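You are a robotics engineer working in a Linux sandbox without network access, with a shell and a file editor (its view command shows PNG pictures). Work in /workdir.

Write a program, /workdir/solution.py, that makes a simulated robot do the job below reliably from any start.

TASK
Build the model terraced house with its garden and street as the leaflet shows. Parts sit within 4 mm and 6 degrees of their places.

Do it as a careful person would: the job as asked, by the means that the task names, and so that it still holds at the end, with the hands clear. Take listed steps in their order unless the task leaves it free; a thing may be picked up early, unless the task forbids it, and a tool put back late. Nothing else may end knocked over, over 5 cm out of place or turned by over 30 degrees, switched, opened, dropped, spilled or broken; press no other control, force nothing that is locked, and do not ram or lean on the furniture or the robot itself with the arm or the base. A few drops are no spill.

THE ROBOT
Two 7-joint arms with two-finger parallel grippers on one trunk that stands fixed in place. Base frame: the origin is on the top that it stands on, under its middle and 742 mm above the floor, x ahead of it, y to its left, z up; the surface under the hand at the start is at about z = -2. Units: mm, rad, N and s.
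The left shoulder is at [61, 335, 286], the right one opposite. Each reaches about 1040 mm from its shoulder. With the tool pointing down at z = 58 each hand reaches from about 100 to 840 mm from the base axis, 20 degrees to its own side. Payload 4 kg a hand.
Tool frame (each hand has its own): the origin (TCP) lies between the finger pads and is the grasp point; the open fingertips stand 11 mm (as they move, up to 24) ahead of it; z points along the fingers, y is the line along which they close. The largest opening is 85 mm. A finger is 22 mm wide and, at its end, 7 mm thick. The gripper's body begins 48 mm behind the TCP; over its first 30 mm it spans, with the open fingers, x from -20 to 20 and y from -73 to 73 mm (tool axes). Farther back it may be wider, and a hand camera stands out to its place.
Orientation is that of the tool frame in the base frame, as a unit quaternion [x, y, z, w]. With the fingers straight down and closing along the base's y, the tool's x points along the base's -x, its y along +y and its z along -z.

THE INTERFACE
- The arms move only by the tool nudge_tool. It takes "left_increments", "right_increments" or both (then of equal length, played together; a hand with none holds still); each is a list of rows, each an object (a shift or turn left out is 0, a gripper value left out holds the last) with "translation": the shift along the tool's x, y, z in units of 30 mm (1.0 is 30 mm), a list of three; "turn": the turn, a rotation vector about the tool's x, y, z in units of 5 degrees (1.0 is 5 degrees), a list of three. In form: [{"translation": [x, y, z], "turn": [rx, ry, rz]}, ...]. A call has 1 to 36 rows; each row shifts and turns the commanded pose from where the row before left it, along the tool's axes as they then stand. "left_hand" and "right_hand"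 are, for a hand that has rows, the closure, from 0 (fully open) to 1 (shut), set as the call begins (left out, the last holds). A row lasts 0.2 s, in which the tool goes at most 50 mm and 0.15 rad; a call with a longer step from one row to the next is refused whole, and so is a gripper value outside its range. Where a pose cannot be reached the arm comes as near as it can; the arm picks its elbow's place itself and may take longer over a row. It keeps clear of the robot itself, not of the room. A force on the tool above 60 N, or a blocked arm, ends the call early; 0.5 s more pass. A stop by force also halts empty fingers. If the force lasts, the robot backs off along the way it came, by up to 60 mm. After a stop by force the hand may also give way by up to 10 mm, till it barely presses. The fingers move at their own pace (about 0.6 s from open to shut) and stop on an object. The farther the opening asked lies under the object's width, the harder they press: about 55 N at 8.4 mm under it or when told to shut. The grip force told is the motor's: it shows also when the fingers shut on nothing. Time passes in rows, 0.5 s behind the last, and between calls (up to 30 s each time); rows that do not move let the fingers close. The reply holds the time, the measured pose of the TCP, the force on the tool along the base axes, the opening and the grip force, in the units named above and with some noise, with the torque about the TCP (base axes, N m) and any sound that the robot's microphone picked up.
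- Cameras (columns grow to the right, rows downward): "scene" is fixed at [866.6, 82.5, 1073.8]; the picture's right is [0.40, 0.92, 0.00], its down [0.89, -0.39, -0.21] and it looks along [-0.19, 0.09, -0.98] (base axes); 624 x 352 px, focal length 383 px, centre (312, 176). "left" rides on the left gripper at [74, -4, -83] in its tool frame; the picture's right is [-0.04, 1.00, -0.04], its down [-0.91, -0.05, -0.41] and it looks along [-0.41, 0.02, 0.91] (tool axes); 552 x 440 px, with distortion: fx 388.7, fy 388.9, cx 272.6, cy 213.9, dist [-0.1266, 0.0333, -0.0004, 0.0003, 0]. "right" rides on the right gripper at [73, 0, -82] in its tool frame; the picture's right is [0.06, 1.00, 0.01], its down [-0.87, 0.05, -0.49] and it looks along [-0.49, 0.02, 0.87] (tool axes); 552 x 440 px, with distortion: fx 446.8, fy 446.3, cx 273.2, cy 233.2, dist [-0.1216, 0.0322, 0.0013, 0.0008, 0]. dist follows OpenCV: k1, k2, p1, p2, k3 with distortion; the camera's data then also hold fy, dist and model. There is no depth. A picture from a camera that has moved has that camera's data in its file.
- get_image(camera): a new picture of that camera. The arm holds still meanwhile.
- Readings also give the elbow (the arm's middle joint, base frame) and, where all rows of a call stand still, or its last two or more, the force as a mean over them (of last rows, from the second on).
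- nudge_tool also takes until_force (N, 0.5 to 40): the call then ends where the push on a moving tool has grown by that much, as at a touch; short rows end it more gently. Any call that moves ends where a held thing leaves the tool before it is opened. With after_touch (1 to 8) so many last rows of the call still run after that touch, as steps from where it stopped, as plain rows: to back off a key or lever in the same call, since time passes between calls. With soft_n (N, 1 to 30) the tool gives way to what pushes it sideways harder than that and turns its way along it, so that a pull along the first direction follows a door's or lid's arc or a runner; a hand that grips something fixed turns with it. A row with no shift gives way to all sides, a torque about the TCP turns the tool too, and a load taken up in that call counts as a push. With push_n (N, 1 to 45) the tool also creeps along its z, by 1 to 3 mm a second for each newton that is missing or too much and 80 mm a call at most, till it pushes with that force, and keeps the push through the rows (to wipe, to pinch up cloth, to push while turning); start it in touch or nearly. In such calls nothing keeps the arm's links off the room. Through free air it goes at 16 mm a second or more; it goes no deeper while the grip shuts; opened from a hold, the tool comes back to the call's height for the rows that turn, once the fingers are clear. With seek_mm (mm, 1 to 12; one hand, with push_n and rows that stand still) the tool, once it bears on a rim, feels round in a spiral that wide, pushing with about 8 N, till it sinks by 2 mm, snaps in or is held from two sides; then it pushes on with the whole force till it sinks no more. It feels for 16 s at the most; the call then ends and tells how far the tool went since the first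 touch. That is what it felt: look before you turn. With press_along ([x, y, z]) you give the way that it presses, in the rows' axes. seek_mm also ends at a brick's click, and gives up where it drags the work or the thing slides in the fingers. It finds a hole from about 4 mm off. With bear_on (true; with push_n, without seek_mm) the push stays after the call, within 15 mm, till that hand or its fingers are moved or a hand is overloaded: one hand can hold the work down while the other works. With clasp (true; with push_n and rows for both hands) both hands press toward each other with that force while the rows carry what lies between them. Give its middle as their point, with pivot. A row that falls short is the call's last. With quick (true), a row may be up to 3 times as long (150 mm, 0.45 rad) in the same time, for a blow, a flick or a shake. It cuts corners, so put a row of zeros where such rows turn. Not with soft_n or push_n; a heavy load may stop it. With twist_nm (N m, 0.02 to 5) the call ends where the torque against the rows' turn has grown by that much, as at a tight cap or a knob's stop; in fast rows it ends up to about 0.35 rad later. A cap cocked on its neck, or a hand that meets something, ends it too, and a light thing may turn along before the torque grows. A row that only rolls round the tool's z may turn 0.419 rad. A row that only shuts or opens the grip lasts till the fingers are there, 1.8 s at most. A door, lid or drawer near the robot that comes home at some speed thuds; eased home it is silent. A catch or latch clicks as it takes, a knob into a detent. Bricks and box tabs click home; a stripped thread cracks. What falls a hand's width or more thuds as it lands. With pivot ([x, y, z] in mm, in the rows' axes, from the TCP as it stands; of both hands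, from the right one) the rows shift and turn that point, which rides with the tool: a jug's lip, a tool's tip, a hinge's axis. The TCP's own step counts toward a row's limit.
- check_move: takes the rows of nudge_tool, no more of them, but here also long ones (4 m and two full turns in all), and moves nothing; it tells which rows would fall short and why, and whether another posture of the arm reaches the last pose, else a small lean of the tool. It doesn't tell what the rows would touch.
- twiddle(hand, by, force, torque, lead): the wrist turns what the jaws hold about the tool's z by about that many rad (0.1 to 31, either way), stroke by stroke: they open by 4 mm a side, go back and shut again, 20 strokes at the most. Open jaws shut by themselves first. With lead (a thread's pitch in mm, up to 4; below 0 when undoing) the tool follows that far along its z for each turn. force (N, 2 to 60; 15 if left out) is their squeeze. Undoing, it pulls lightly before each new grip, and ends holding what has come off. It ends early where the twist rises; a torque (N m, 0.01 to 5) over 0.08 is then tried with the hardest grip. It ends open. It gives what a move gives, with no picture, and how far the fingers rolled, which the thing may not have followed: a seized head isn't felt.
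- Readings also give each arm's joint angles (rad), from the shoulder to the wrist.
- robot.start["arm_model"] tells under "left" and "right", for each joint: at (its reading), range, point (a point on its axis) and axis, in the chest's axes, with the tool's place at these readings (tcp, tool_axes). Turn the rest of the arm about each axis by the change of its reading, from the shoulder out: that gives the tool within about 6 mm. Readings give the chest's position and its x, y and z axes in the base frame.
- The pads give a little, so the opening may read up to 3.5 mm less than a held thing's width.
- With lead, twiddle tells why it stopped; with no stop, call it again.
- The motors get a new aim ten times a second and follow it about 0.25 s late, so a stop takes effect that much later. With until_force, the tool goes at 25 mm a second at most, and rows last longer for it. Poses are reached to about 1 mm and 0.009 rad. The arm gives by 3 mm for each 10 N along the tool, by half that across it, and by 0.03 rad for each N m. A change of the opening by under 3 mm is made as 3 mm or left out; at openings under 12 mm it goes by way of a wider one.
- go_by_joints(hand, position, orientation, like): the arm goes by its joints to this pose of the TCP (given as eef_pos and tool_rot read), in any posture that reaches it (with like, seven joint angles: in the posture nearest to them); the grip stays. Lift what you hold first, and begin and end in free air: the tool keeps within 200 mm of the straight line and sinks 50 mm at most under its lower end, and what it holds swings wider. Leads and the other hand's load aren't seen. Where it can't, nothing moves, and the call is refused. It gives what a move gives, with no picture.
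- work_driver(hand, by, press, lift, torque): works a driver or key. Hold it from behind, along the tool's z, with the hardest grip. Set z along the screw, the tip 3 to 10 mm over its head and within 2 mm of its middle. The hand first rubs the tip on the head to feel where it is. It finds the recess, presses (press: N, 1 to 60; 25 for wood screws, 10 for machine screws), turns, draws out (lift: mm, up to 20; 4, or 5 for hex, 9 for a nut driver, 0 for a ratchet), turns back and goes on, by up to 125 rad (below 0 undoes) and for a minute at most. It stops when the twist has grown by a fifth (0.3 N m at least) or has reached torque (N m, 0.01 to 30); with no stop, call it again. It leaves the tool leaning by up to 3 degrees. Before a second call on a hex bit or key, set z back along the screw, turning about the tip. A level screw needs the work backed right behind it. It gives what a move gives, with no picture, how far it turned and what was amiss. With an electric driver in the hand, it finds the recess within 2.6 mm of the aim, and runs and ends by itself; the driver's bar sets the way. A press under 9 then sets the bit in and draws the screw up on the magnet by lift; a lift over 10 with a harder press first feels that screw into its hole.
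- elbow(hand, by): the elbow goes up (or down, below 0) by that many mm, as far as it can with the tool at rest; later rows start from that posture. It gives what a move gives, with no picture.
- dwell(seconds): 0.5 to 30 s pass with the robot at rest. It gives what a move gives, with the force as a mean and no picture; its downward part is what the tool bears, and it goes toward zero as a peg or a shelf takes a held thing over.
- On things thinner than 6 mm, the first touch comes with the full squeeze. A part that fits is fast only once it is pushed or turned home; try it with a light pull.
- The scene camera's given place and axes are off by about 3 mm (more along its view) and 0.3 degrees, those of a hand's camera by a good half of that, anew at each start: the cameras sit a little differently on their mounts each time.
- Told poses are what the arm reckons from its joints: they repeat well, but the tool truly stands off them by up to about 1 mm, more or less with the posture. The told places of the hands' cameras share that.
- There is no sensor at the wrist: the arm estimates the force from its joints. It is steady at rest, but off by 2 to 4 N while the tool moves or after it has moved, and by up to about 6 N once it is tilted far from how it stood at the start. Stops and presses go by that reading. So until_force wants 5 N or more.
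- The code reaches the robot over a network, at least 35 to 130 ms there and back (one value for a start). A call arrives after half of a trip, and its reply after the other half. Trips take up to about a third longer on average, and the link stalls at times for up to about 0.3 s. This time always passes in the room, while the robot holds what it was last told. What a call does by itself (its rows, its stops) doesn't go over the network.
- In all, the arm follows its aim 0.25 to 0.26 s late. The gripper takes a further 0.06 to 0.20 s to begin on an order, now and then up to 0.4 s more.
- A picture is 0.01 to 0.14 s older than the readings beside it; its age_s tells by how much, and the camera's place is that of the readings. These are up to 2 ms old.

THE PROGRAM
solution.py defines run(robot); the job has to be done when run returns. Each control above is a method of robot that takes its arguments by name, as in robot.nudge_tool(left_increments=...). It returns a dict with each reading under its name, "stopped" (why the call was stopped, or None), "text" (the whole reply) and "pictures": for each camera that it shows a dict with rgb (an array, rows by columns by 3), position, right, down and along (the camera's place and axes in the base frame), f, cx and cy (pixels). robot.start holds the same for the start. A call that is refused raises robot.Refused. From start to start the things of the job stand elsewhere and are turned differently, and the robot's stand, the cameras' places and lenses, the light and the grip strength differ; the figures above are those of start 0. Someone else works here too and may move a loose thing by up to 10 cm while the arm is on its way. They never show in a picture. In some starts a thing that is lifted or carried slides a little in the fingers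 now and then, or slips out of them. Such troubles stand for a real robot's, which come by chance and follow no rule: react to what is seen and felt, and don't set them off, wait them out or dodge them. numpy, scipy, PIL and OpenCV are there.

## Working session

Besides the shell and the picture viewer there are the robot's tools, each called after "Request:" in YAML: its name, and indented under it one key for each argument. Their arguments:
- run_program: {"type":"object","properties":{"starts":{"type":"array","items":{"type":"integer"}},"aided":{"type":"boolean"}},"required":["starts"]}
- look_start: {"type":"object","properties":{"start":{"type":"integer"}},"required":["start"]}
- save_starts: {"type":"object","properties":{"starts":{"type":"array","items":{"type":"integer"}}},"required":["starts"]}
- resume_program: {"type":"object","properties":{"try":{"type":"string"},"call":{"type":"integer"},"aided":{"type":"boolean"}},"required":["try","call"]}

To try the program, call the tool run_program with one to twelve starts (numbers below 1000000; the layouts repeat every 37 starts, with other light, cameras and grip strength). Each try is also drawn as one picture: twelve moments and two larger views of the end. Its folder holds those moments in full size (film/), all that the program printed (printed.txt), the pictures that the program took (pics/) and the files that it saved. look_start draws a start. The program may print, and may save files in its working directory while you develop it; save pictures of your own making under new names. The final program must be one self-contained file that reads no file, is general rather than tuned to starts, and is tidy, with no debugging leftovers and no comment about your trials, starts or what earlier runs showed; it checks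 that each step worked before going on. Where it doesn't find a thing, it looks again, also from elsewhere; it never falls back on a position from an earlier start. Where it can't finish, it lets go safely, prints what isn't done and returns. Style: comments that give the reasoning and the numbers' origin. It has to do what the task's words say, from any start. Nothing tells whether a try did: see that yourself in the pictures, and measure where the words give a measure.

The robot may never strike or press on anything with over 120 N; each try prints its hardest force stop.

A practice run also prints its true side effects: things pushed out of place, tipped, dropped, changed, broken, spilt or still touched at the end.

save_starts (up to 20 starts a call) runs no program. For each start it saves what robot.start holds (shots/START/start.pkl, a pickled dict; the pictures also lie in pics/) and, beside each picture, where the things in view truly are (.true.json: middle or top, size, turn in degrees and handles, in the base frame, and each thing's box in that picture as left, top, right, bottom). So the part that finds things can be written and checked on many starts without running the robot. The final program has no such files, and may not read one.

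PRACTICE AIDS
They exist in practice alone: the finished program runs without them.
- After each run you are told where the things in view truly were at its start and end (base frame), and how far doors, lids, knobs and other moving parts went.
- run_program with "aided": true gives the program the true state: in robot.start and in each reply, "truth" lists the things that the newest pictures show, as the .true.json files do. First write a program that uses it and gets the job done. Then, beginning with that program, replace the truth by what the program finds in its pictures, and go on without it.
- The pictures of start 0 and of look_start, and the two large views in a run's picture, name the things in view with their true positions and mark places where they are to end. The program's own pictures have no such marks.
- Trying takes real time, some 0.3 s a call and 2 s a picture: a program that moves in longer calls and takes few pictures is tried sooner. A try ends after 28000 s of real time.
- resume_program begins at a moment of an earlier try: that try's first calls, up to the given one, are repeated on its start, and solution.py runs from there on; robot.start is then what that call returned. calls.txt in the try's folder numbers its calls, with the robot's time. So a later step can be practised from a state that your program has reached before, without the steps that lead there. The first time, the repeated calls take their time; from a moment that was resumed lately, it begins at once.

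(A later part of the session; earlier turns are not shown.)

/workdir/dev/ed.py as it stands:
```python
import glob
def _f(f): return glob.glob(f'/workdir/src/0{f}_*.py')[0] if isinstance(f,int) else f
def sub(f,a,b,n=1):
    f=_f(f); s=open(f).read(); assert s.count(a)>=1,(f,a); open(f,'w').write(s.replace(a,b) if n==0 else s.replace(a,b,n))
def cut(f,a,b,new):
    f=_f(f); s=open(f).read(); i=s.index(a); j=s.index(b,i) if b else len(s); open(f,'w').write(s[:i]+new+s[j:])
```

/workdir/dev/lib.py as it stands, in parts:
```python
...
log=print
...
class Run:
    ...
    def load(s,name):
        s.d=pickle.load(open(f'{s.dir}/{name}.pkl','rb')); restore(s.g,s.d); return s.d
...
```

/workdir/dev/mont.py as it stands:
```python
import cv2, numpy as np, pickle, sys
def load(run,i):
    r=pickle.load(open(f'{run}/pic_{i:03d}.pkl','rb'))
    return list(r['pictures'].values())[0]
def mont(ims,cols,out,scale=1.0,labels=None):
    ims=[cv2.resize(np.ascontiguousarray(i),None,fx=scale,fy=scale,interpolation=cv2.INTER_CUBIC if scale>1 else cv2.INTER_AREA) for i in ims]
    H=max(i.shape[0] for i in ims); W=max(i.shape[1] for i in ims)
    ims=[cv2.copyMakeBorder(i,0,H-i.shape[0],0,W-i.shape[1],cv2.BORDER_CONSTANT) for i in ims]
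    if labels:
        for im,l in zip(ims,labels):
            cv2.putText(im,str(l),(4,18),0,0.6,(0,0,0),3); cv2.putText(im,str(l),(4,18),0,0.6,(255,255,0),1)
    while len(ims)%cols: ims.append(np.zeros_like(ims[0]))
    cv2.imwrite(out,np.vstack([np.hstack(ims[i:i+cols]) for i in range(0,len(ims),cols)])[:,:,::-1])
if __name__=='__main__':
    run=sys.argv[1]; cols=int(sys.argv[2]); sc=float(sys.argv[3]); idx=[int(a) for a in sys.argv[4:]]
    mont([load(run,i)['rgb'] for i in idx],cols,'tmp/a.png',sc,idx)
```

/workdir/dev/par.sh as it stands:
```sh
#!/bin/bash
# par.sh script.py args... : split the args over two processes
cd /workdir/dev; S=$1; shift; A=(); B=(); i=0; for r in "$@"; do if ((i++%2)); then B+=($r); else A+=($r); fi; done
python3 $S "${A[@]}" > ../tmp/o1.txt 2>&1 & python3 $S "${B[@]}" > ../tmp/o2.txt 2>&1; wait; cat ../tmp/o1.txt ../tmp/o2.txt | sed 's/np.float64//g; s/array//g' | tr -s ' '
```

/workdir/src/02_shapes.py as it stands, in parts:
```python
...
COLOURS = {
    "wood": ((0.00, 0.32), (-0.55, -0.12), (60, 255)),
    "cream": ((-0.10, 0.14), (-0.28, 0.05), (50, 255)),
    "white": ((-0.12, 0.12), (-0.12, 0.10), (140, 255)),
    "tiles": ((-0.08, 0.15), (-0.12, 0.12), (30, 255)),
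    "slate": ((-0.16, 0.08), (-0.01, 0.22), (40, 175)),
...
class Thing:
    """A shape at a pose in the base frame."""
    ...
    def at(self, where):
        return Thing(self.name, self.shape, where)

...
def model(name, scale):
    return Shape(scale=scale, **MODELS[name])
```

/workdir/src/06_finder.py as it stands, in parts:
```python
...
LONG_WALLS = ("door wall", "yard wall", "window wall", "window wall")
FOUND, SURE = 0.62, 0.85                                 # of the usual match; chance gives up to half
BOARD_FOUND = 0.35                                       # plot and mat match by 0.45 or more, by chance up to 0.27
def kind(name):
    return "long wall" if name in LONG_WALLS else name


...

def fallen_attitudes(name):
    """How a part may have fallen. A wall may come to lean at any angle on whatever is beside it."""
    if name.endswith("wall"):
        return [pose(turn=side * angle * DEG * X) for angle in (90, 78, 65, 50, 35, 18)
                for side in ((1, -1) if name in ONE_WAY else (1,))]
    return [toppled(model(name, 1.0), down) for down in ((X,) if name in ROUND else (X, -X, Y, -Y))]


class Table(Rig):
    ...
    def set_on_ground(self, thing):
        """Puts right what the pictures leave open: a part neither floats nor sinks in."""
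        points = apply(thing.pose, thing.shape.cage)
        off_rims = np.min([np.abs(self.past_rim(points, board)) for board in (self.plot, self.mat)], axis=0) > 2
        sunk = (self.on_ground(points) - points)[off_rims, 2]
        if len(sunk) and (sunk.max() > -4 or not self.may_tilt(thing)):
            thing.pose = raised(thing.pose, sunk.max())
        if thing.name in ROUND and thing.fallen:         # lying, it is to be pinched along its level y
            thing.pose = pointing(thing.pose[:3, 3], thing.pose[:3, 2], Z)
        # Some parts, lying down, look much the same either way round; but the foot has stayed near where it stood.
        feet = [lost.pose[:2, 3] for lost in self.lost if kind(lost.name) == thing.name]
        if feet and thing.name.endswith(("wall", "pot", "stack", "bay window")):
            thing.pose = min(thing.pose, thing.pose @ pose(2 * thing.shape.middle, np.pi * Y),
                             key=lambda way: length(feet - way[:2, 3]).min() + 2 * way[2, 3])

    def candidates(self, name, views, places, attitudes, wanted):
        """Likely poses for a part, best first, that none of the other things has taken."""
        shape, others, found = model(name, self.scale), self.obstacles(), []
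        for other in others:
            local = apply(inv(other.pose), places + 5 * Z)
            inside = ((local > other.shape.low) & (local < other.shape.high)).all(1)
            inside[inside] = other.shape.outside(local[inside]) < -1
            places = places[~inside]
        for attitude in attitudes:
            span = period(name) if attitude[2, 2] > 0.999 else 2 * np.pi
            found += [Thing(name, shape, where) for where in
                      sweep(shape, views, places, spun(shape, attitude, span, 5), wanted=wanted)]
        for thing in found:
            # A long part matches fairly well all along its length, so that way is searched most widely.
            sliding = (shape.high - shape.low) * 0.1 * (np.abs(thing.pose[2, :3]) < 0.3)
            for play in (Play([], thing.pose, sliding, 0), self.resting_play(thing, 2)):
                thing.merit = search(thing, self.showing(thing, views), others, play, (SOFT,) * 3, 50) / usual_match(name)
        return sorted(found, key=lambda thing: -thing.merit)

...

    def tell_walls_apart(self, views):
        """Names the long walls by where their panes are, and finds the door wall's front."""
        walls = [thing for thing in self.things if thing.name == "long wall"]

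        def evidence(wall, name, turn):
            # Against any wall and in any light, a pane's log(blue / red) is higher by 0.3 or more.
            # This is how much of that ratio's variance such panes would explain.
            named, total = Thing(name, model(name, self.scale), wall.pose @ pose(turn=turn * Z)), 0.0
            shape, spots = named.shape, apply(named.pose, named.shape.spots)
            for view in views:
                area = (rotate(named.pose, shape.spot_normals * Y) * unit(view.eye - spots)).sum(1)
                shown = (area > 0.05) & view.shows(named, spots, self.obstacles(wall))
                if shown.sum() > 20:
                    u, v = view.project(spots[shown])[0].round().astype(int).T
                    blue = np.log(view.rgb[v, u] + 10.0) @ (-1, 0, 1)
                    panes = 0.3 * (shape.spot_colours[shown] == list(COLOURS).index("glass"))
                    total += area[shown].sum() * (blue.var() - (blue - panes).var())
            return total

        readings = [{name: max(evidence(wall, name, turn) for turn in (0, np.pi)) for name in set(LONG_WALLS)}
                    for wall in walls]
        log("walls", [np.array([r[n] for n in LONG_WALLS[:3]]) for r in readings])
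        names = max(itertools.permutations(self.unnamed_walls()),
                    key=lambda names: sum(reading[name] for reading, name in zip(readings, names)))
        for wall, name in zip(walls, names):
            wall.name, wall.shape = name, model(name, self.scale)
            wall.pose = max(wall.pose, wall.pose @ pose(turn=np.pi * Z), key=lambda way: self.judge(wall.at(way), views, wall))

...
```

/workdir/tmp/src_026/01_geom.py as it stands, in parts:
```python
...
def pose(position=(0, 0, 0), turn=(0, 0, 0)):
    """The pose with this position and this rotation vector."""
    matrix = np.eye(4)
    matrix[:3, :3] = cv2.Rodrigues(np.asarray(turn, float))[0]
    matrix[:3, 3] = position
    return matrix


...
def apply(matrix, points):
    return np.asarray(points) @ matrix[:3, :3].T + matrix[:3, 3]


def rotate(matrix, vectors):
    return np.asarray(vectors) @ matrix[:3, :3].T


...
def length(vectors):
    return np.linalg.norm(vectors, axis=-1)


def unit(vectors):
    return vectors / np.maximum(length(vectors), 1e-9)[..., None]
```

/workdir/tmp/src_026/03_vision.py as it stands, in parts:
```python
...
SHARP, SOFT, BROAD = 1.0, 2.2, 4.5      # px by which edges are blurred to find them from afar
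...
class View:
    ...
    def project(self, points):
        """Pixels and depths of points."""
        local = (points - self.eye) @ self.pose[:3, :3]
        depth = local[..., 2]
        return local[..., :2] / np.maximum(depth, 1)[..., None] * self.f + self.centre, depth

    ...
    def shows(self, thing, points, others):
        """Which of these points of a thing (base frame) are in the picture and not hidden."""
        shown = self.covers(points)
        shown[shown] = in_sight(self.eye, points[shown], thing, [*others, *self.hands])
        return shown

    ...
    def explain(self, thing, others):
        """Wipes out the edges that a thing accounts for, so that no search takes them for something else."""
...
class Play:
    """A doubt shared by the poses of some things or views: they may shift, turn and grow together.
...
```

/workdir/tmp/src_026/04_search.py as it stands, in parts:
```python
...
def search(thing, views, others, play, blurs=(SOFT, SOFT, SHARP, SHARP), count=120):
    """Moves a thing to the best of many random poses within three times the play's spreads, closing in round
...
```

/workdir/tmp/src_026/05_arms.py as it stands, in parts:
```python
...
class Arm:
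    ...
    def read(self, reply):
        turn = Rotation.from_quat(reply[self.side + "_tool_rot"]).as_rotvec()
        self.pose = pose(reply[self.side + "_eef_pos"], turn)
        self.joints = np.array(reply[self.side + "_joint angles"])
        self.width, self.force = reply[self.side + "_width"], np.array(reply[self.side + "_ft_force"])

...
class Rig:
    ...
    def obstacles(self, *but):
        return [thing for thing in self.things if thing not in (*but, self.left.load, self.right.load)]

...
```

View /workdir/tmp/a.png

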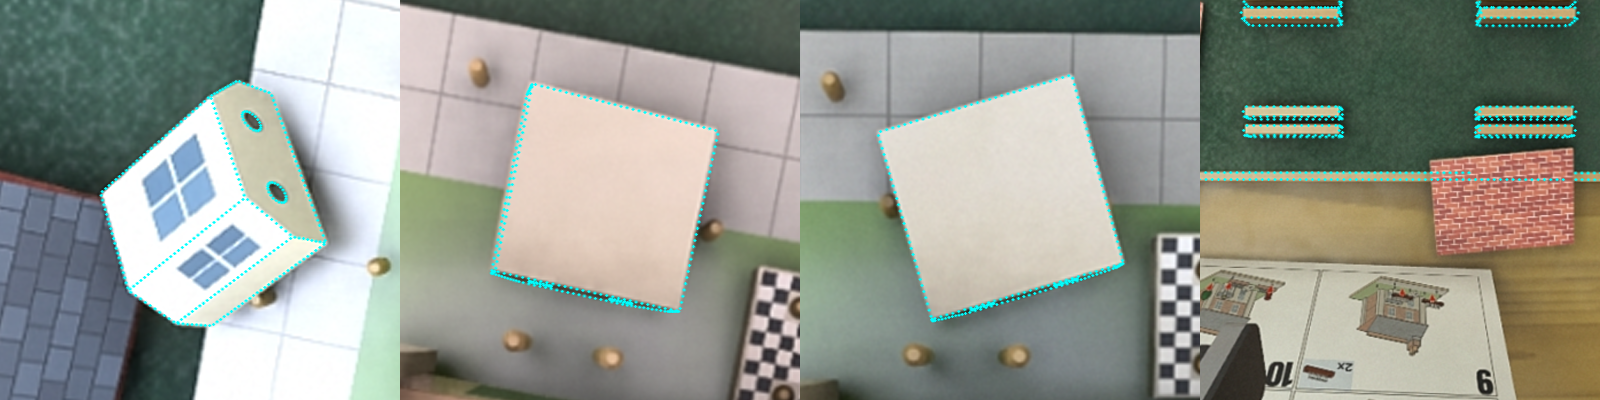

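```bash
cd /workdir/dev && python3 - <<'E'
from ed import *
cut(6,"    def tell_walls_apart(self","        log(\"walls\"",'''    def painted(self, thing, views, axis, but):
        """For each view that shows a thing's faces across one of its axes: the logs of the colours seen there, the
        colours that the model has there, and the area."""
        shape, spots = thing.shape, apply(thing.pose, thing.shape.spots)
        for view in views:
            area = (rotate(thing.pose, shape.spot_normals * axis) * unit(view.eye - spots)).sum(1)
            shown = (area > 0.05) & view.shows(thing, spots, self.obstacles(but))
            if shown.sum() > 20:
                u, v = view.project(spots[shown])[0].round().astype(int).T
                yield np.log(view.rgb[v, u] + 10.0), np.array(list(COLOURS))[shape.spot_colours[shown]], area[shown].sum()

    def panes_shown(self, thing, views, but):
        """Against any wall and in any light, a pane's log(blue / red) is higher by 0.3 or more. This is how much of
        that ratio's variance a thing's panes would explain."""
        return sum(area * ((logs @ (Z - X)).var() - (logs @ (Z - X) - 0.3 * (colours == "glass")).var())
                   for logs, colours, area in self.painted(thing, views, Y, but))

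    def upside_down(self, part, views):
        """Whether close views show a part the other way up than is thought: a pot by its outline, the path by its
        black tiles, the others by their panes."""
        ways = part.at(part.pose), part.at(overturned(part, part.pose))
        if part.name == "pot":
            right, wrong = (search(way, views, self.obstacles(part), Play([], pose(way.middle), 0.4, 1), (SHARP,) * 4)
                            for way in ways)
            log("  way up", round(right, 2), round(wrong, 2))
            return wrong > right
        if part.name == "path":
            spreads = [np.ptp(np.percentile(logs.mean(1), (25, 75))) for logs, _, _ in self.painted(ways[0], views, Z, part)]
            log("  way up", np.array(spreads))
            return max(spreads, default=1) < 0.3
        right, wrong = (self.panes_shown(way, views, part) for way in ways)
        log("  way up", round(right, 2), round(wrong, 2))
        return wrong > right + 0.2 * abs(right) + 0.5

    def tell_walls_apart(self, views):
        """Names the long walls by where their panes are, and finds the door wall's front."""
        walls = [thing for thing in self.things if thing.name == "long wall"]

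        def evidence(wall, name, turn):
            return self.panes_shown(Thing(name, model(name, self.scale), wall.pose @ pose(turn=turn * Z)), views, wall)

        readings = [{name: max(evidence(wall, name, turn) for turn in (0, np.pi)) for name in set(LONG_WALLS)}
                    for wall in walls]
''')
sub(6,'''def fallen_attitudes(name):''','''def overturned(part, where):
    """A pose with the part's top and foot changed over."""
    return where @ pose(2 * part.shape.middle, np.pi * Y)


def fallen_attitudes(name):''')
cut(6,"        feet = [lost.pose","    def candidates(",'''        feet = np.array([lost.pose[:3, 3] for lost in self.lost if kind(lost.name) == thing.name])
        if len(feet) and thing.name.endswith(TWO_ENDED):
            thing.pose = min(thing.pose, overturned(thing, thing.pose),
                             key=lambda way: min(length(feet[:, :2] - way[:2, 3]) + 2 * abs(feet[:, 2] - way[2, 3])))

''')
sub(6,'''FOUND, SURE =''','''TWO_ENDED = ("wall", "pot", "stack", "bay window", "path")    # their outlines are much the same upside down
FOUND, SURE =''')
E
cat > u1.py <<'E'
import lib,re
from lib import *
for run in sys.argv[1:]:
    r=Run(run); g=r.g; L=open(r.dir+'/log.txt').read(); out=[]
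    for m in re.finditer(r'watch .*\n.*measure (\d+)',L):
        i=int(m.group(1)); s=pickle.load(open(f'{r.dir}/snap_{i:03d}.pkl','rb'))
        if s['things'][s['drawn'][0]][0] not in ('pot','path','bay window','door wall','yard wall'): continue
        V=[]
        for n,p in s['views']: v=r.view(n); v.pose=p; V.append(v)
        for t,(_,q) in zip(g.things,s['things']): t.pose=q
        part=g.things[s['drawn'][0]]; o=[]; lib.log=lambda *a:o.extend(a[1:])
        u=g.upside_down(part,V); out.append(part.name[:3]+' '+' '.join(map(str,o))+' FLIP'*int(u))
    print(run[1:3],run[-2:],'; '.join(out[:9]))
E
./par.sh u1.py 025_start1{2,3,4,5,6,7,8} 025_start2{0,1} 029_start{86,92,93,95} 023_start{74,76,78,79,82,83,85}
```

```text
25 12 doo 0.0 0.0; yar 10.12 10.52; pat [1.12 0.56]; bay 0.0 0.0; pot 0.29 0.34 FLIP; pot 0.39 0.42 FLIP
25 14 doo 0.0 0.0; yar 7.64 8.27; pat [0.88 0.36]; bay 5.08 0.43; pot 0.36 0.31; pot 0.36 0.37 FLIP
25 16 doo 0.0 0.0; yar 2.25 1.78; pat [1. 0.49]; bay 4.45 0.59; pot 0.42 0.45 FLIP; pot 0.48 0.42
25 18 doo 0.0 0.0; yar 10.33 11.63; pat [0.9 0.33]; bay 5.52 0.53; pot 0.41 0.41 FLIP; pot 0.45 0.47 FLIP
25 21 doo 0.0 0.0; yar 7.83 8.86; pat [0.88 0.38]; bay 2.36 -0.37; pot 0.47 0.55 FLIP; pot 0.52 0.51
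29 92 doo 0.0 0.0; yar 6.25 6.77; pat [1.03 0.48]; bay 6.86 1.37; pot 0.61 0.65 FLIP
29 95 doo 0.0 0.0; yar 7.91 8.55; pat [0.22 0.18] FLIP; bay 5.71 1.11
23 76 doo 0.0 0.0; yar 4.89 4.68; pat [0.99 0.47]; bay 4.82 -0.12; pot 0.47 0.48 FLIP; pot 0.39 0.43 FLIP
23 79 doo 0.0 0.0; yar 5.43 5.81; pat [0.88 0.55]; bay 0.0 0.0; pot 0.51 0.53 FLIP; pot 0.43 0.43 FLIP
23 83 doo 0.0 0.0; yar 10.09 11.9; pat [0.89 0.69]; bay 7.31 1.7; pot 0.47 0.49 FLIP; pot 0.49 0.51 FLIP
25 13 doo 8.74 1.64; yar 8.92 8.89; pat [0.99 0.5 ]; bay 4.82 0.57; pot 0.48 0.54 FLIP; pot 0.5 0.5
25 15 doo 0.0 0.0; yar 5.98 6.56; pat [0.94 0.39]; bay 5.72 1.01; pot 0.53 0.54 FLIP; pot 0.47 0.48 FLIP
25 17 doo 0.0 0.0; yar 9.91 11.51; pat [0.91 0.53]; bay 4.38 0.47; pot 0.54 0.55 FLIP; pot 0.45 0.46 FLIP
25 20 doo 0.0 0.0; yar 7.78 8.6; pat [0.9 0.49]; bay 4.61 0.03; pot 0.57 0.61 FLIP; pot 0.53 0.5
29 86 doo 0.0 0.0; yar 13.06 14.02; pat [1.29 0.52]; bay 0.57 6.31 FLIP; pot 0.23 0.28 FLIP; pot 0.22 0.3 FLIP; pot 0.35 0.34
29 93 doo 0.0 0.0; yar 0 0; pat [0.94 0.41]; bay 4.44 0.51; pot 0.4 0.43 FLIP; pot 0.45 0.36
23 74 doo 0.0 0.0; yar 8.17 9.32; pat [0.94 0.6 ]; bay 4.22 0.02; pot 0.4 0.47 FLIP; pot 0.55 0.59 FLIP
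23 78 doo 0.0 0.0; yar 12.93 14.26; pat [0.91 0.58]; bay 7.59 1.08; pot 0.47 0.51 FLIP; pot 0.4 0.39
23 82 doo 0.0 0.0; yar 4.89 5.23; pat [0.84 0.58]; bay 6.05 -0.48; pot 0.42 0.47 FLIP; pot 0.48 0.51 FLIP
23 85 doo 0.0 0.0; yar 11.24 10.75; pat [1.13 0.54]; bay 6.93 0.23; pot 0.36 0.4 FLIP; pot 0.5 0.5 FLIP
```

```bash
cd /workdir && ls && cat mk.sh && wc -l src/*.py
```

```text
__pycache__
dev
dr.py
lg.sh
mk.sh
pics
rg.sh
rs.sh
runs
shots
sm.py
solution.py
src
st.py
start0
tilt.py
tmp
#!/bin/bash
# dev build: ./mk.sh [extra dev files]; final build: ./mk.sh final
cd /workdir
if [ "$1" = final ]; then cat src/*.py | grep -v -E '^\s*log\(|# DEV$' > solution.py; else cat src/*.py "$@" dev/trace.py > solution.py; fi
python3 -m py_compile solution.py && wc -l solution.py
    84 src/01_geom.py
   367 src/02_shapes.py
   219 src/03_vision.py
   179 src/04_search.py
   344 src/05_arms.py
   376 src/06_finder.py
   185 src/07_grips.py
   245 src/08_handling.py
   325 src/09_build.py
  2324 total
```

```bash
cd /workdir && cat src/06_finder.py
```

```text
# ---------------------------------------------------------------------------------------------
# Finding the things
# ---------------------------------------------------------------------------------------------

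class Unfinished(Exception):
    """Something stands in the way of the job that the program cannot put right."""


# How many of each part the kit holds, and how well such a part usually matches its model. Large
# things are looked for first, so that none is taken for a smaller one.
KIT = {"roof": (1, 0.55), "long wall": (4, 0.65), "plain wall": (4, 0.6), "bay window": (1, 0.75),
       "bay roof": (1, 0.65), "railing": (2, 0.55), "pillar box": (1, 0.6), "stack": (1, 0.7), "path": (1, 0.6),
       "tree": (1, 0.5), "lamp": (1, 0.38), "pot": (2, 0.6)}
LONG_WALLS = ("door wall", "yard wall", "window wall", "window wall")
TWO_ENDED = ("wall", "pot", "stack", "bay window", "path")    # their outlines are much the same upside down
FOUND, SURE = 0.62, 0.85                                 # of the usual match; chance gives up to half
BOARD_FOUND = 0.35                                       # plot and mat match by 0.45 or more, by chance up to 0.27


def kind(name):
    return "long wall" if name in LONG_WALLS else name


def usual_match(name):
    return KIT[kind(name)][1]


def overturned(part, where):
    """A pose with the part's top and foot changed over."""
    return where @ pose(2 * part.shape.middle, np.pi * Y)


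def fallen_attitudes(name):
    """How a part may have fallen. A wall may come to lean at any angle on whatever is beside it."""
    if name.endswith("wall"):
        return [pose(turn=side * angle * DEG * X) for angle in (90, 78, 65, 50, 35, 18)
                for side in ((1, -1) if name in ONE_WAY else (1,))]
    return [toppled(model(name, 1.0), down) for down in ((X,) if name in ROUND else (X, -X, Y, -Y))]


class Table(Rig):
    """The arms and what is known of the things on the table."""

    def __init__(self, robot):
        super().__init__(robot)
        self.scale = 0.96                                # the middle of the kit's sizes, till measured
        self.plot = self.mat = self.leaflet = None
        self.missing = []                                # kinds of parts that are not found at present
        self.lost = []                                   # those parts as they were last seen
        self.built = {}                                  # the parts that are in their places, and those places

    def find_large(self, name, views, middle, half_sides, step, others=()):
        """Roughly finds the plot, the mat or the leaflet."""
        shape = model(name, 1.0 if name == "leaflet" else self.scale)
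        trials = sweep(shape, views, lattice(*half_sides, step) + middle, spun(shape, np.eye(4), period(name), 1.4 * step),
                       SOFT if step < 10 and len(views) == 1 else BROAD, wanted=8, middle_shows=name == "leaflet")
        found = [Thing(name, shape, where) for where in trials]
        for thing in found:
            play = Play([], thing.pose, (6, 6, 3), (0, 0, 1.5), 0.02 * (name != "leaflet"))
            thing.merit = search(thing, views, others, play, CLOSING_IN)
        return max(found, key=lambda thing: thing.merit)

    def lay_out(self, views):
        self.plot = self.find_large("plot", views, 550 * X, (280, 450), 8)
        beside = self.plot.pose[:3, 3] * (1, 1, 0) - MAT_HEIGHT * Z
        self.mat = self.find_large("bare mat", views, beside, (160, 300), 12, [self.plot])
        self.leaflet = self.find_large("leaflet", views[:1], beside - 300 * X, (220, 450), 12, [self.plot])
        self.things = [self.plot, self.mat, self.leaflet]
        for arm in self.arms:    # the table ends about 100 mm past the mat, and furniture stands close beside it
            arm.aside = max(arm.aside, np.sign(arm.shoulder[1]) * self.mat.middle[1] + self.mat.shape.high[0] + 100)

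    def measure_kit(self, views):
        """Fits the plot, the mat and the leaflet to the hands' views. The plot gives the kit's size."""
        plot, mat, leaflet = self.plot, self.mat, self.leaflet
        rounds = (BROAD, BROAD, SOFT, SOFT, SHARP, SHARP)
        for spread in (1.0, 0.3):
            search(plot, views, [], Play([], plot.pose, 7 * spread, (0, 0, spread), 0.015 * spread), rounds, 250)
        # The pads have fixed where each camera sits; it may yet be turned a little about them.
        mounts = [Play([view for view in views if view.arm is arm], inv(arm.mount), 0, (0.02, 0.02, 0.15), own=True)
                  for arm in self.arms]
        fit([plot], views, [Play([plot], plot.pose, 3, (0, 0, 1), 0.02)]
            + mounts + [Play([view], view.pose, 0.2, 0.02) for view in views], reaches=(3, 2, 2, 1.5))
        for arm, mount in zip(self.arms, mounts):
            arm.mount = arm.mount @ mount.change
        self.scale = round(self.scale * length(plot.pose[:3, 0]), 4)
        for thing in (plot, mat):
            thing.shape, thing.pose = model(thing.name, self.scale), squared(thing.pose)
        mat.pose[2, 3] = plot.corners[:, 2].min()
        leaflet.pose[2, 3] = mat.corners[:, 2].min()
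        for spread in (1.0, 0.3):
            search(mat, views, [plot], Play([], mat.pose, (8 * spread, 8 * spread, 0), (0, 0, spread)), rounds)
            search(leaflet, views, [plot], Play([], leaflet.pose, (15 * spread, 40 * spread, 0), (0, 0, 4 * spread)),
                   rounds, 300)
        mat.name, mat.shape = "mat", model("mat", self.scale)
        # Its fittings tell which way round the mat lies, and fix it better than its rim does.
        ways = [mat.at(mat.pose @ pose(turn=turn * Z)) for turn in (0, np.pi)]
        for way, spread in itertools.product(ways, (1.0, 1.0, 0.2)):
            way.merit = search(way, views, [plot], Play([], way.pose, (7 * spread, 7 * spread, 0), (0, 0, spread)), rounds, 300)
        mat.pose = max(ways, key=lambda way: way.merit).pose
        self.things.append(Thing("table", Shape([(box(900, 900, (-30, 0)), "wood")], pitch=100), leaflet.pose.copy()))

    @staticmethod
    def past_rim(points, board):
        """How far points lie outside the mat or the plot, seen from above; negative on it."""
        return (np.abs(apply(inv(board.pose), points)) - board.shape.high)[..., :2].max(-1)

    def on_ground(self, points):
        """The points on the plot, the mat or the table that lie under these."""
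        points = np.array(points, float)
        points[..., 2] = np.select([self.past_rim(points, board) < 0 for board in (self.plot, self.mat)],
                                   [self.plot.pose[2, 3], self.mat.pose[2, 3]], self.leaflet.pose[2, 3])
        return points

    def perches(self, name, places):
        """Where a part that falls toward these places would be caught by the house or by the plot's pegs."""
        points = np.vstack([apply(thing.pose, np.vstack([thing.shape.cage, thing.shape.spots]))
                            for thing in (self.plot, *self.built)])
        shape, places = model(name, self.scale), places[self.past_rim(places, self.plot) < 0]
        under = KDTree(points[:, :2]).query_ball_point
        tops = np.array([points[under(place[:2], (shape.high - shape.middle)[:2].min() + 2), 2].max(initial=place[2])
                         for place in places])
        return np.column_stack([places[:, :2], tops])[tops > places[:, 2] + 5]

    def may_tilt(self, thing):
        """Whether a part has fallen, lies among the plot's pegs, or hangs so far over the mat's rim that it tips."""
        return (thing.pose[2, 2] < np.cos(3 * DEG) or self.past_rim(thing.middle, self.plot) < 0
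                or self.past_rim(thing.corners, self.mat).min() < 1 and self.past_rim(thing.middle, self.mat) > -2)

    def resting_play(self, thing, mm):
        """The play of a part on the ground."""
        tilts, turn = self.may_tilt(thing), mm / thing.shape.radius / DEG
        return Play([thing], pose(thing.middle), (mm, mm, mm if tilts else 0.4), (turn * tilts, turn * tilts, turn))

    def set_on_ground(self, thing):
        """Puts right what the pictures leave open: a part neither floats nor sinks in."""
        points = apply(thing.pose, thing.shape.cage)
        off_rims = np.min([np.abs(self.past_rim(points, board)) for board in (self.plot, self.mat)], axis=0) > 2
        sunk = (self.on_ground(points) - points)[off_rims, 2]
        if len(sunk) and (sunk.max() > -4 or not self.may_tilt(thing)):
            thing.pose = raised(thing.pose, sunk.max())
        if thing.name in ROUND and thing.fallen:         # lying, it is to be pinched along its level y
            thing.pose = pointing(thing.pose[:3, 3], thing.pose[:3, 2], Z)
        # Some parts, lying down, look much the same either way round; but the foot has stayed near where it stood.
        feet = np.array([lost.pose[:3, 3] for lost in self.lost if kind(lost.name) == thing.name])
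        if len(feet) and thing.name.endswith(TWO_ENDED):
            thing.pose = min(thing.pose, overturned(thing, thing.pose),
                             key=lambda way: min(length(feet[:, :2] - way[:2, 3]) + 2 * abs(feet[:, 2] - way[2, 3])))

    def candidates(self, name, views, places, attitudes, wanted):
        """Likely poses for a part, best first, that none of the other things has taken."""
        shape, others, found = model(name, self.scale), self.obstacles(), []
        for other in others:
            local = apply(inv(other.pose), places + 5 * Z)
            inside = ((local > other.shape.low) & (local < other.shape.high)).all(1)
            inside[inside] = other.shape.outside(local[inside]) < -1
            places = places[~inside]
        for attitude in attitudes:
            span = period(name) if attitude[2, 2] > 0.999 else 2 * np.pi
            found += [Thing(name, shape, where) for where in
                      sweep(shape, views, places, spun(shape, attitude, span, 5), wanted=wanted)]
        for thing in found:
            # A long part matches fairly well all along its length, so that way is searched most widely.
            sliding = (shape.high - shape.low) * 0.1 * (np.abs(thing.pose[2, :3]) < 0.3)
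            for play in (Play([], thing.pose, sliding, 0), self.resting_play(thing, 2)):
                thing.merit = search(thing, self.showing(thing, views), others, play, (SOFT,) * 3, 50) / usual_match(name)
        return sorted(found, key=lambda thing: -thing.merit)

    @staticmethod
    def showing(thing, views, count=5):
        """The nearest views that have a thing in them."""
        views = [view for view in views if view.covers(np.vstack([thing.corners, thing.middle])).any()]
        return sorted(views, key=lambda view: length(view.eye - thing.middle))[:count]

    def judge(self, thing, views, *but):
        """Notes and returns how well a thing matches the views, given what else stands around."""
        match = Match(thing, self.showing(thing, views), self.obstacles(thing, *but))
        thing.merit = (match(thing.pose[None], SHARP)[0] + match(thing.pose[None], SOFT)[0]) / 2 / usual_match(thing.name)
        return thing.merit

    def free(self, thing, *but):
        return not any(thing.overlaps(other) for other in self.obstacles(*but) if other.name not in ("mat", "table"))

    def unnamed_walls(self):
        return list((Counter(LONG_WALLS) - Counter(thing.name for thing in self.things)).elements())

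    def judge_fallen_wall(self, wall, views):
        """Refines a fallen wall's pose, and notes its merit. Blurred, any course of bricks passes for an edge, so
        the wall is matched sharply while it is rocked on its lower edge."""
        edge = min(wall.pose, wall.pose @ pose(2 * wall.shape.middle), key=lambda edge: edge[2, 3])
        search(wall, views, self.obstacles(), Play([], edge, 0.7, (6, 0.7, 0.7)), (SHARP,) * 5, 600)
        fit([wall], views, [self.resting_play(wall, 1.5)], self.obstacles(), (2, 1.5))
        if wall.name == "long wall":                     # of two in a heap, only the upper shows one print all over
            printed = max((Thing(name, model(name, self.scale), wall.pose @ pose(turn=turn * Z))
                           for name in self.unnamed_walls() for turn in (0, np.pi)), key=lambda way: self.judge(way, views))
            wall.shape, wall.pose = printed.shape, printed.pose
        # Off the mat, the table's grain and the floor's pattern give some match by chance.
        wall.merit = self.judge(wall, views) * (0.8 if self.past_rim(wall.middle, self.mat) > 25 else 1)

    def prop(self, thing, views):
        """Tilts a part every way, as a peg or another part under it would, and leaves it as it matches best."""
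        trials = [thing.at(pose(thing.middle, tilt) @ pose(-thing.middle) @ thing.pose) for tilt in ring(25 * DEG, 0, sides=6)[1:]]
        for share in (1, 0.4, 0.15):
            for trial in trials:
                play = Play([], pose(trial.middle), np.multiply(share, (1.5, 1.5, 2.5)), 7 * share)
                search(trial, views, self.obstacles(), play, CLOSING_IN[1:], 300)
            trials = sorted(trials, key=lambda trial: -self.judge(trial, views))[:len(trials) // 2 + 1]
        # So much freedom gains a little by chance.
        if trials[0].merit > thing.merit + 0.06:
            thing.pose, thing.merit = trials[0].pose, trials[0].merit - 0.06

    def best_of(self, candidates, views, best):
        """The candidate that matches best once refined, if it beats the best so far. Only those that stand a
        chance are refined."""
        for thing in [thing for thing in candidates if self.free(thing)][:12]:
            if best and thing.merit < best.merit - 0.15:
                break
            search(thing, self.showing(thing, views), self.obstacles(), self.resting_play(thing, 1.5))
            fit([thing], self.showing(thing, views), [self.resting_play(thing, 1.5)], self.obstacles(), (3, 2, 2))
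            if thing.fallen and thing.name.endswith("wall"):
                self.judge_fallen_wall(thing, self.showing(thing, views))
            else:
                self.judge(thing, views)
            if self.lost and 0.35 < thing.merit < 1:
                self.prop(thing, self.showing(thing, views))
            if thing.merit > (best.merit if best else 0) and self.free(thing):
                best = thing
        return best

    def find_parts(self, views, places):
        """Looks at these places for the parts that are missing: standing, or else lying or leaning."""
        places, explained = self.on_ground(places), []
        for name in sorted(self.missing, key=list(KIT).index):
            for view, thing in itertools.product(views, self.obstacles(*explained)):
                view.explain(thing, self.obstacles(thing))
            explained, best = self.obstacles(), None
            spots = np.vstack([places, self.perches(name, places)]) if self.lost else places
            for attitudes, wanted in [([np.eye(4)], 10), ([np.eye(4)], 90), (fallen_attitudes(name), 8)]:
                if not (best and best.merit > SURE):
                    best = self.best_of(self.candidates(name, views, spots, attitudes, wanted), views, best)
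            log("  find", name, best and (best.middle, best.pose[2, :3], round(best.merit, 2)))
            if best and best.merit > FOUND:
                self.set_on_ground(best)
                self.things.append(best)
                self.missing.remove(name)
        self.tell_walls_apart(views)

    def painted(self, thing, views, axis, but):
        """For each view that shows a thing's faces across one of its axes: the logs of the colours seen there, the
        colours that the model has there, and the area."""
        shape, spots = thing.shape, apply(thing.pose, thing.shape.spots)
        for view in views:
            area = (rotate(thing.pose, shape.spot_normals * axis) * unit(view.eye - spots)).sum(1)
            shown = (area > 0.05) & view.shows(thing, spots, self.obstacles(but))
            if shown.sum() > 20:
                u, v = view.project(spots[shown])[0].round().astype(int).T
                yield np.log(view.rgb[v, u] + 10.0), np.array(list(COLOURS))[shape.spot_colours[shown]], area[shown].sum()

    def panes_shown(self, thing, views, but):
        """Against any wall and in any light, a pane's log(blue / red) is higher by 0.3 or more. This is how much of
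        that ratio's variance a thing's panes would explain."""
        return sum(area * ((logs @ (Z - X)).var() - (logs @ (Z - X) - 0.3 * (colours == "glass")).var())
                   for logs, colours, area in self.painted(thing, views, Y, but))

    def upside_down(self, part, views):
        """Whether close views show a part the other way up than is thought: a pot by its outline, the path by its
        black tiles, the others by their panes."""
        ways = part.at(part.pose), part.at(overturned(part, part.pose))
        if part.name == "pot":
            right, wrong = (search(way, views, self.obstacles(part), Play([], pose(way.middle), 0.4, 1), (SHARP,) * 4)
                            for way in ways)
            log("  way up", round(right, 2), round(wrong, 2))
            return wrong > right
        if part.name == "path":
            spreads = [np.ptp(np.percentile(logs.mean(1), (25, 75))) for logs, _, _ in self.painted(ways[0], views, Z, part)]
            log("  way up", np.array(spreads))
            return max(spreads, default=1) < 0.3
        right, wrong = (self.panes_shown(way, views, part) for way in ways)
        log("  way up", round(right, 2), round(wrong, 2))
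        return wrong > right + 0.2 * abs(right) + 0.5

    def tell_walls_apart(self, views):
        """Names the long walls by where their panes are, and finds the door wall's front."""
        walls = [thing for thing in self.things if thing.name == "long wall"]

        def evidence(wall, name, turn):
            return self.panes_shown(Thing(name, model(name, self.scale), wall.pose @ pose(turn=turn * Z)), views, wall)

        readings = [{name: max(evidence(wall, name, turn) for turn in (0, np.pi)) for name in set(LONG_WALLS)}
                    for wall in walls]
        log("walls", [np.array([r[n] for n in LONG_WALLS[:3]]) for r in readings])
        names = max(itertools.permutations(self.unnamed_walls()),
                    key=lambda names: sum(reading[name] for reading, name in zip(readings, names)))
        for wall, name in zip(walls, names):
            wall.name, wall.shape = name, model(name, self.scale)
            wall.pose = max(wall.pose, wall.pose @ pose(turn=np.pi * Z), key=lambda way: self.judge(wall.at(way), views, wall))

    def look_over(self, wider):
        """Views of the whole mat in three staggered rows, so that no line of sight repeats."""
        views = []
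        for arm in (self.right, self.left):
            ways = np.sign(apply(inv(self.mat.pose), arm.shoulder + 2 * Y * arm.shoulder))    # to this arm's corner
            for x, y in ((430, 160), (260, 170), (90, 150), (130, 0), (300, 20), (450, 10),
                         (410, -130), (240, -120), (70, -135)):
                views.append(self.look_down(arm, apply(self.mat.pose, ways * (x, y, 0) * (1 + wider)), 335 * (1 + wider)))
            self.clear_away()
        return [view for view in views if view] or [self.picture()]

    def survey(self):
        """Finds the plot, the mat, the leaflet and every part."""
        for arm in (self.right, self.left):
            self.straighten(arm)
            self.set_width(arm, 50)
            arm.trim_camera(self.picture(arm))
            self.set_width(arm, WIDEST)
        views = []
        for wider in (0, 0.1, 0.2):
            self.lay_out([self.picture(), *views])
            views = self.look_over(wider)
            self.measure_kit(views)
            log("survey", self.scale, [(t.name, t.pose[:3, 3], round(likelihood(t, views, self.things[:3]), 2)) for t in self.things[:3]])
            if min(likelihood(board, views, [self.plot]) for board in (self.plot, self.mat)) > BOARD_FOUND - wider / 3:
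                break
        else:
            raise Unfinished("the plot and the mat are not to be found")
        self.missing = [name for name, (count, _) in KIT.items() for _ in range(count)]
        self.find_parts(views, self.all_over(100))
        if self.missing:
            self.find_anywhere()

    def all_over(self, margin):
        return apply(self.mat.pose, lattice(*(self.mat.shape.high[:2] + margin), 4))

    def loose(self):
        return [thing for thing in self.obstacles(*self.built) if kind(thing.name) in KIT]

    def share_shown(self, thing, view):
        return len(view.outline(thing, self.obstacles())[0]) / max(len(view.outline(thing, None)[0]), 1)

    def review(self, arm, part, lost=False):
        """Looks at a part and its neighbours afresh, and finds again those that have moved, or the part
        itself if it is lost. Says whether all was as thought."""
        view, gone = self.look_down(arm, self.on_ground(part.middle), 290), [part] * lost
        for thing in self.loose() if view else ():
            whole = self.share_shown(thing, view)
            if thing not in gone and whole > (0.4 if thing is part else 0.85):
                trial = thing.at(thing.pose)
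                search(trial, [view], self.obstacles(thing), Play([], trial.pose, (1, 1, 0.3), 0), (SOFT, SHARP), 30)
                if self.judge(trial, [view], thing) < FOUND * min(thing.merit, 1) * (1 if thing is part else 0.75):
                    gone.append(thing)
                if thing is part or trial.merit < 0.7: log("  review", thing.name, round(whole, 2), round(trial.merit, 2), (trial.pose - thing.pose)[:3, 3], view.n)  # DEV
        if gone:
            self.find_again(*gone)
        return not gone

    def find_again(self, *gone):
        """Looks for these things, or else for those lost earlier: round about where they were, then farther afield."""
        self.lost = [*gone, *(thing for thing in self.lost if kind(thing.name) in self.missing)]
        self.things = [thing for thing in self.things if thing not in gone]
        self.missing += [kind(thing.name) for thing in gone]
        for beyond in (125, 200):                        # a thing may have been moved by 100 mm
            if self.missing and self.lost:
                spots = self.on_ground([thing.middle for thing in gone or self.lost])
                centre = (spots.min(0) + spots.max(0)) / 2
                radius = length(spots - centre).max() + beyond
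                views, places = self.look_round(centre, radius), lattice(radius, radius, 4)
                # The fingers may have to go close by the mat's bars, so those are placed by the same views.
                fit([self.mat], views, [Play([self.mat], pose(centre), (2, 2, 0), (0, 0, 0.2))], self.obstacles())
                self.find_parts(views, centre + places[length(places) < radius])
        if self.missing:
            self.find_anywhere()

    def find_anywhere(self):
        """Looks all over the mat, and around it, for the parts that are missing."""
        self.find_parts(self.look_over(0.1), self.all_over(160))
```

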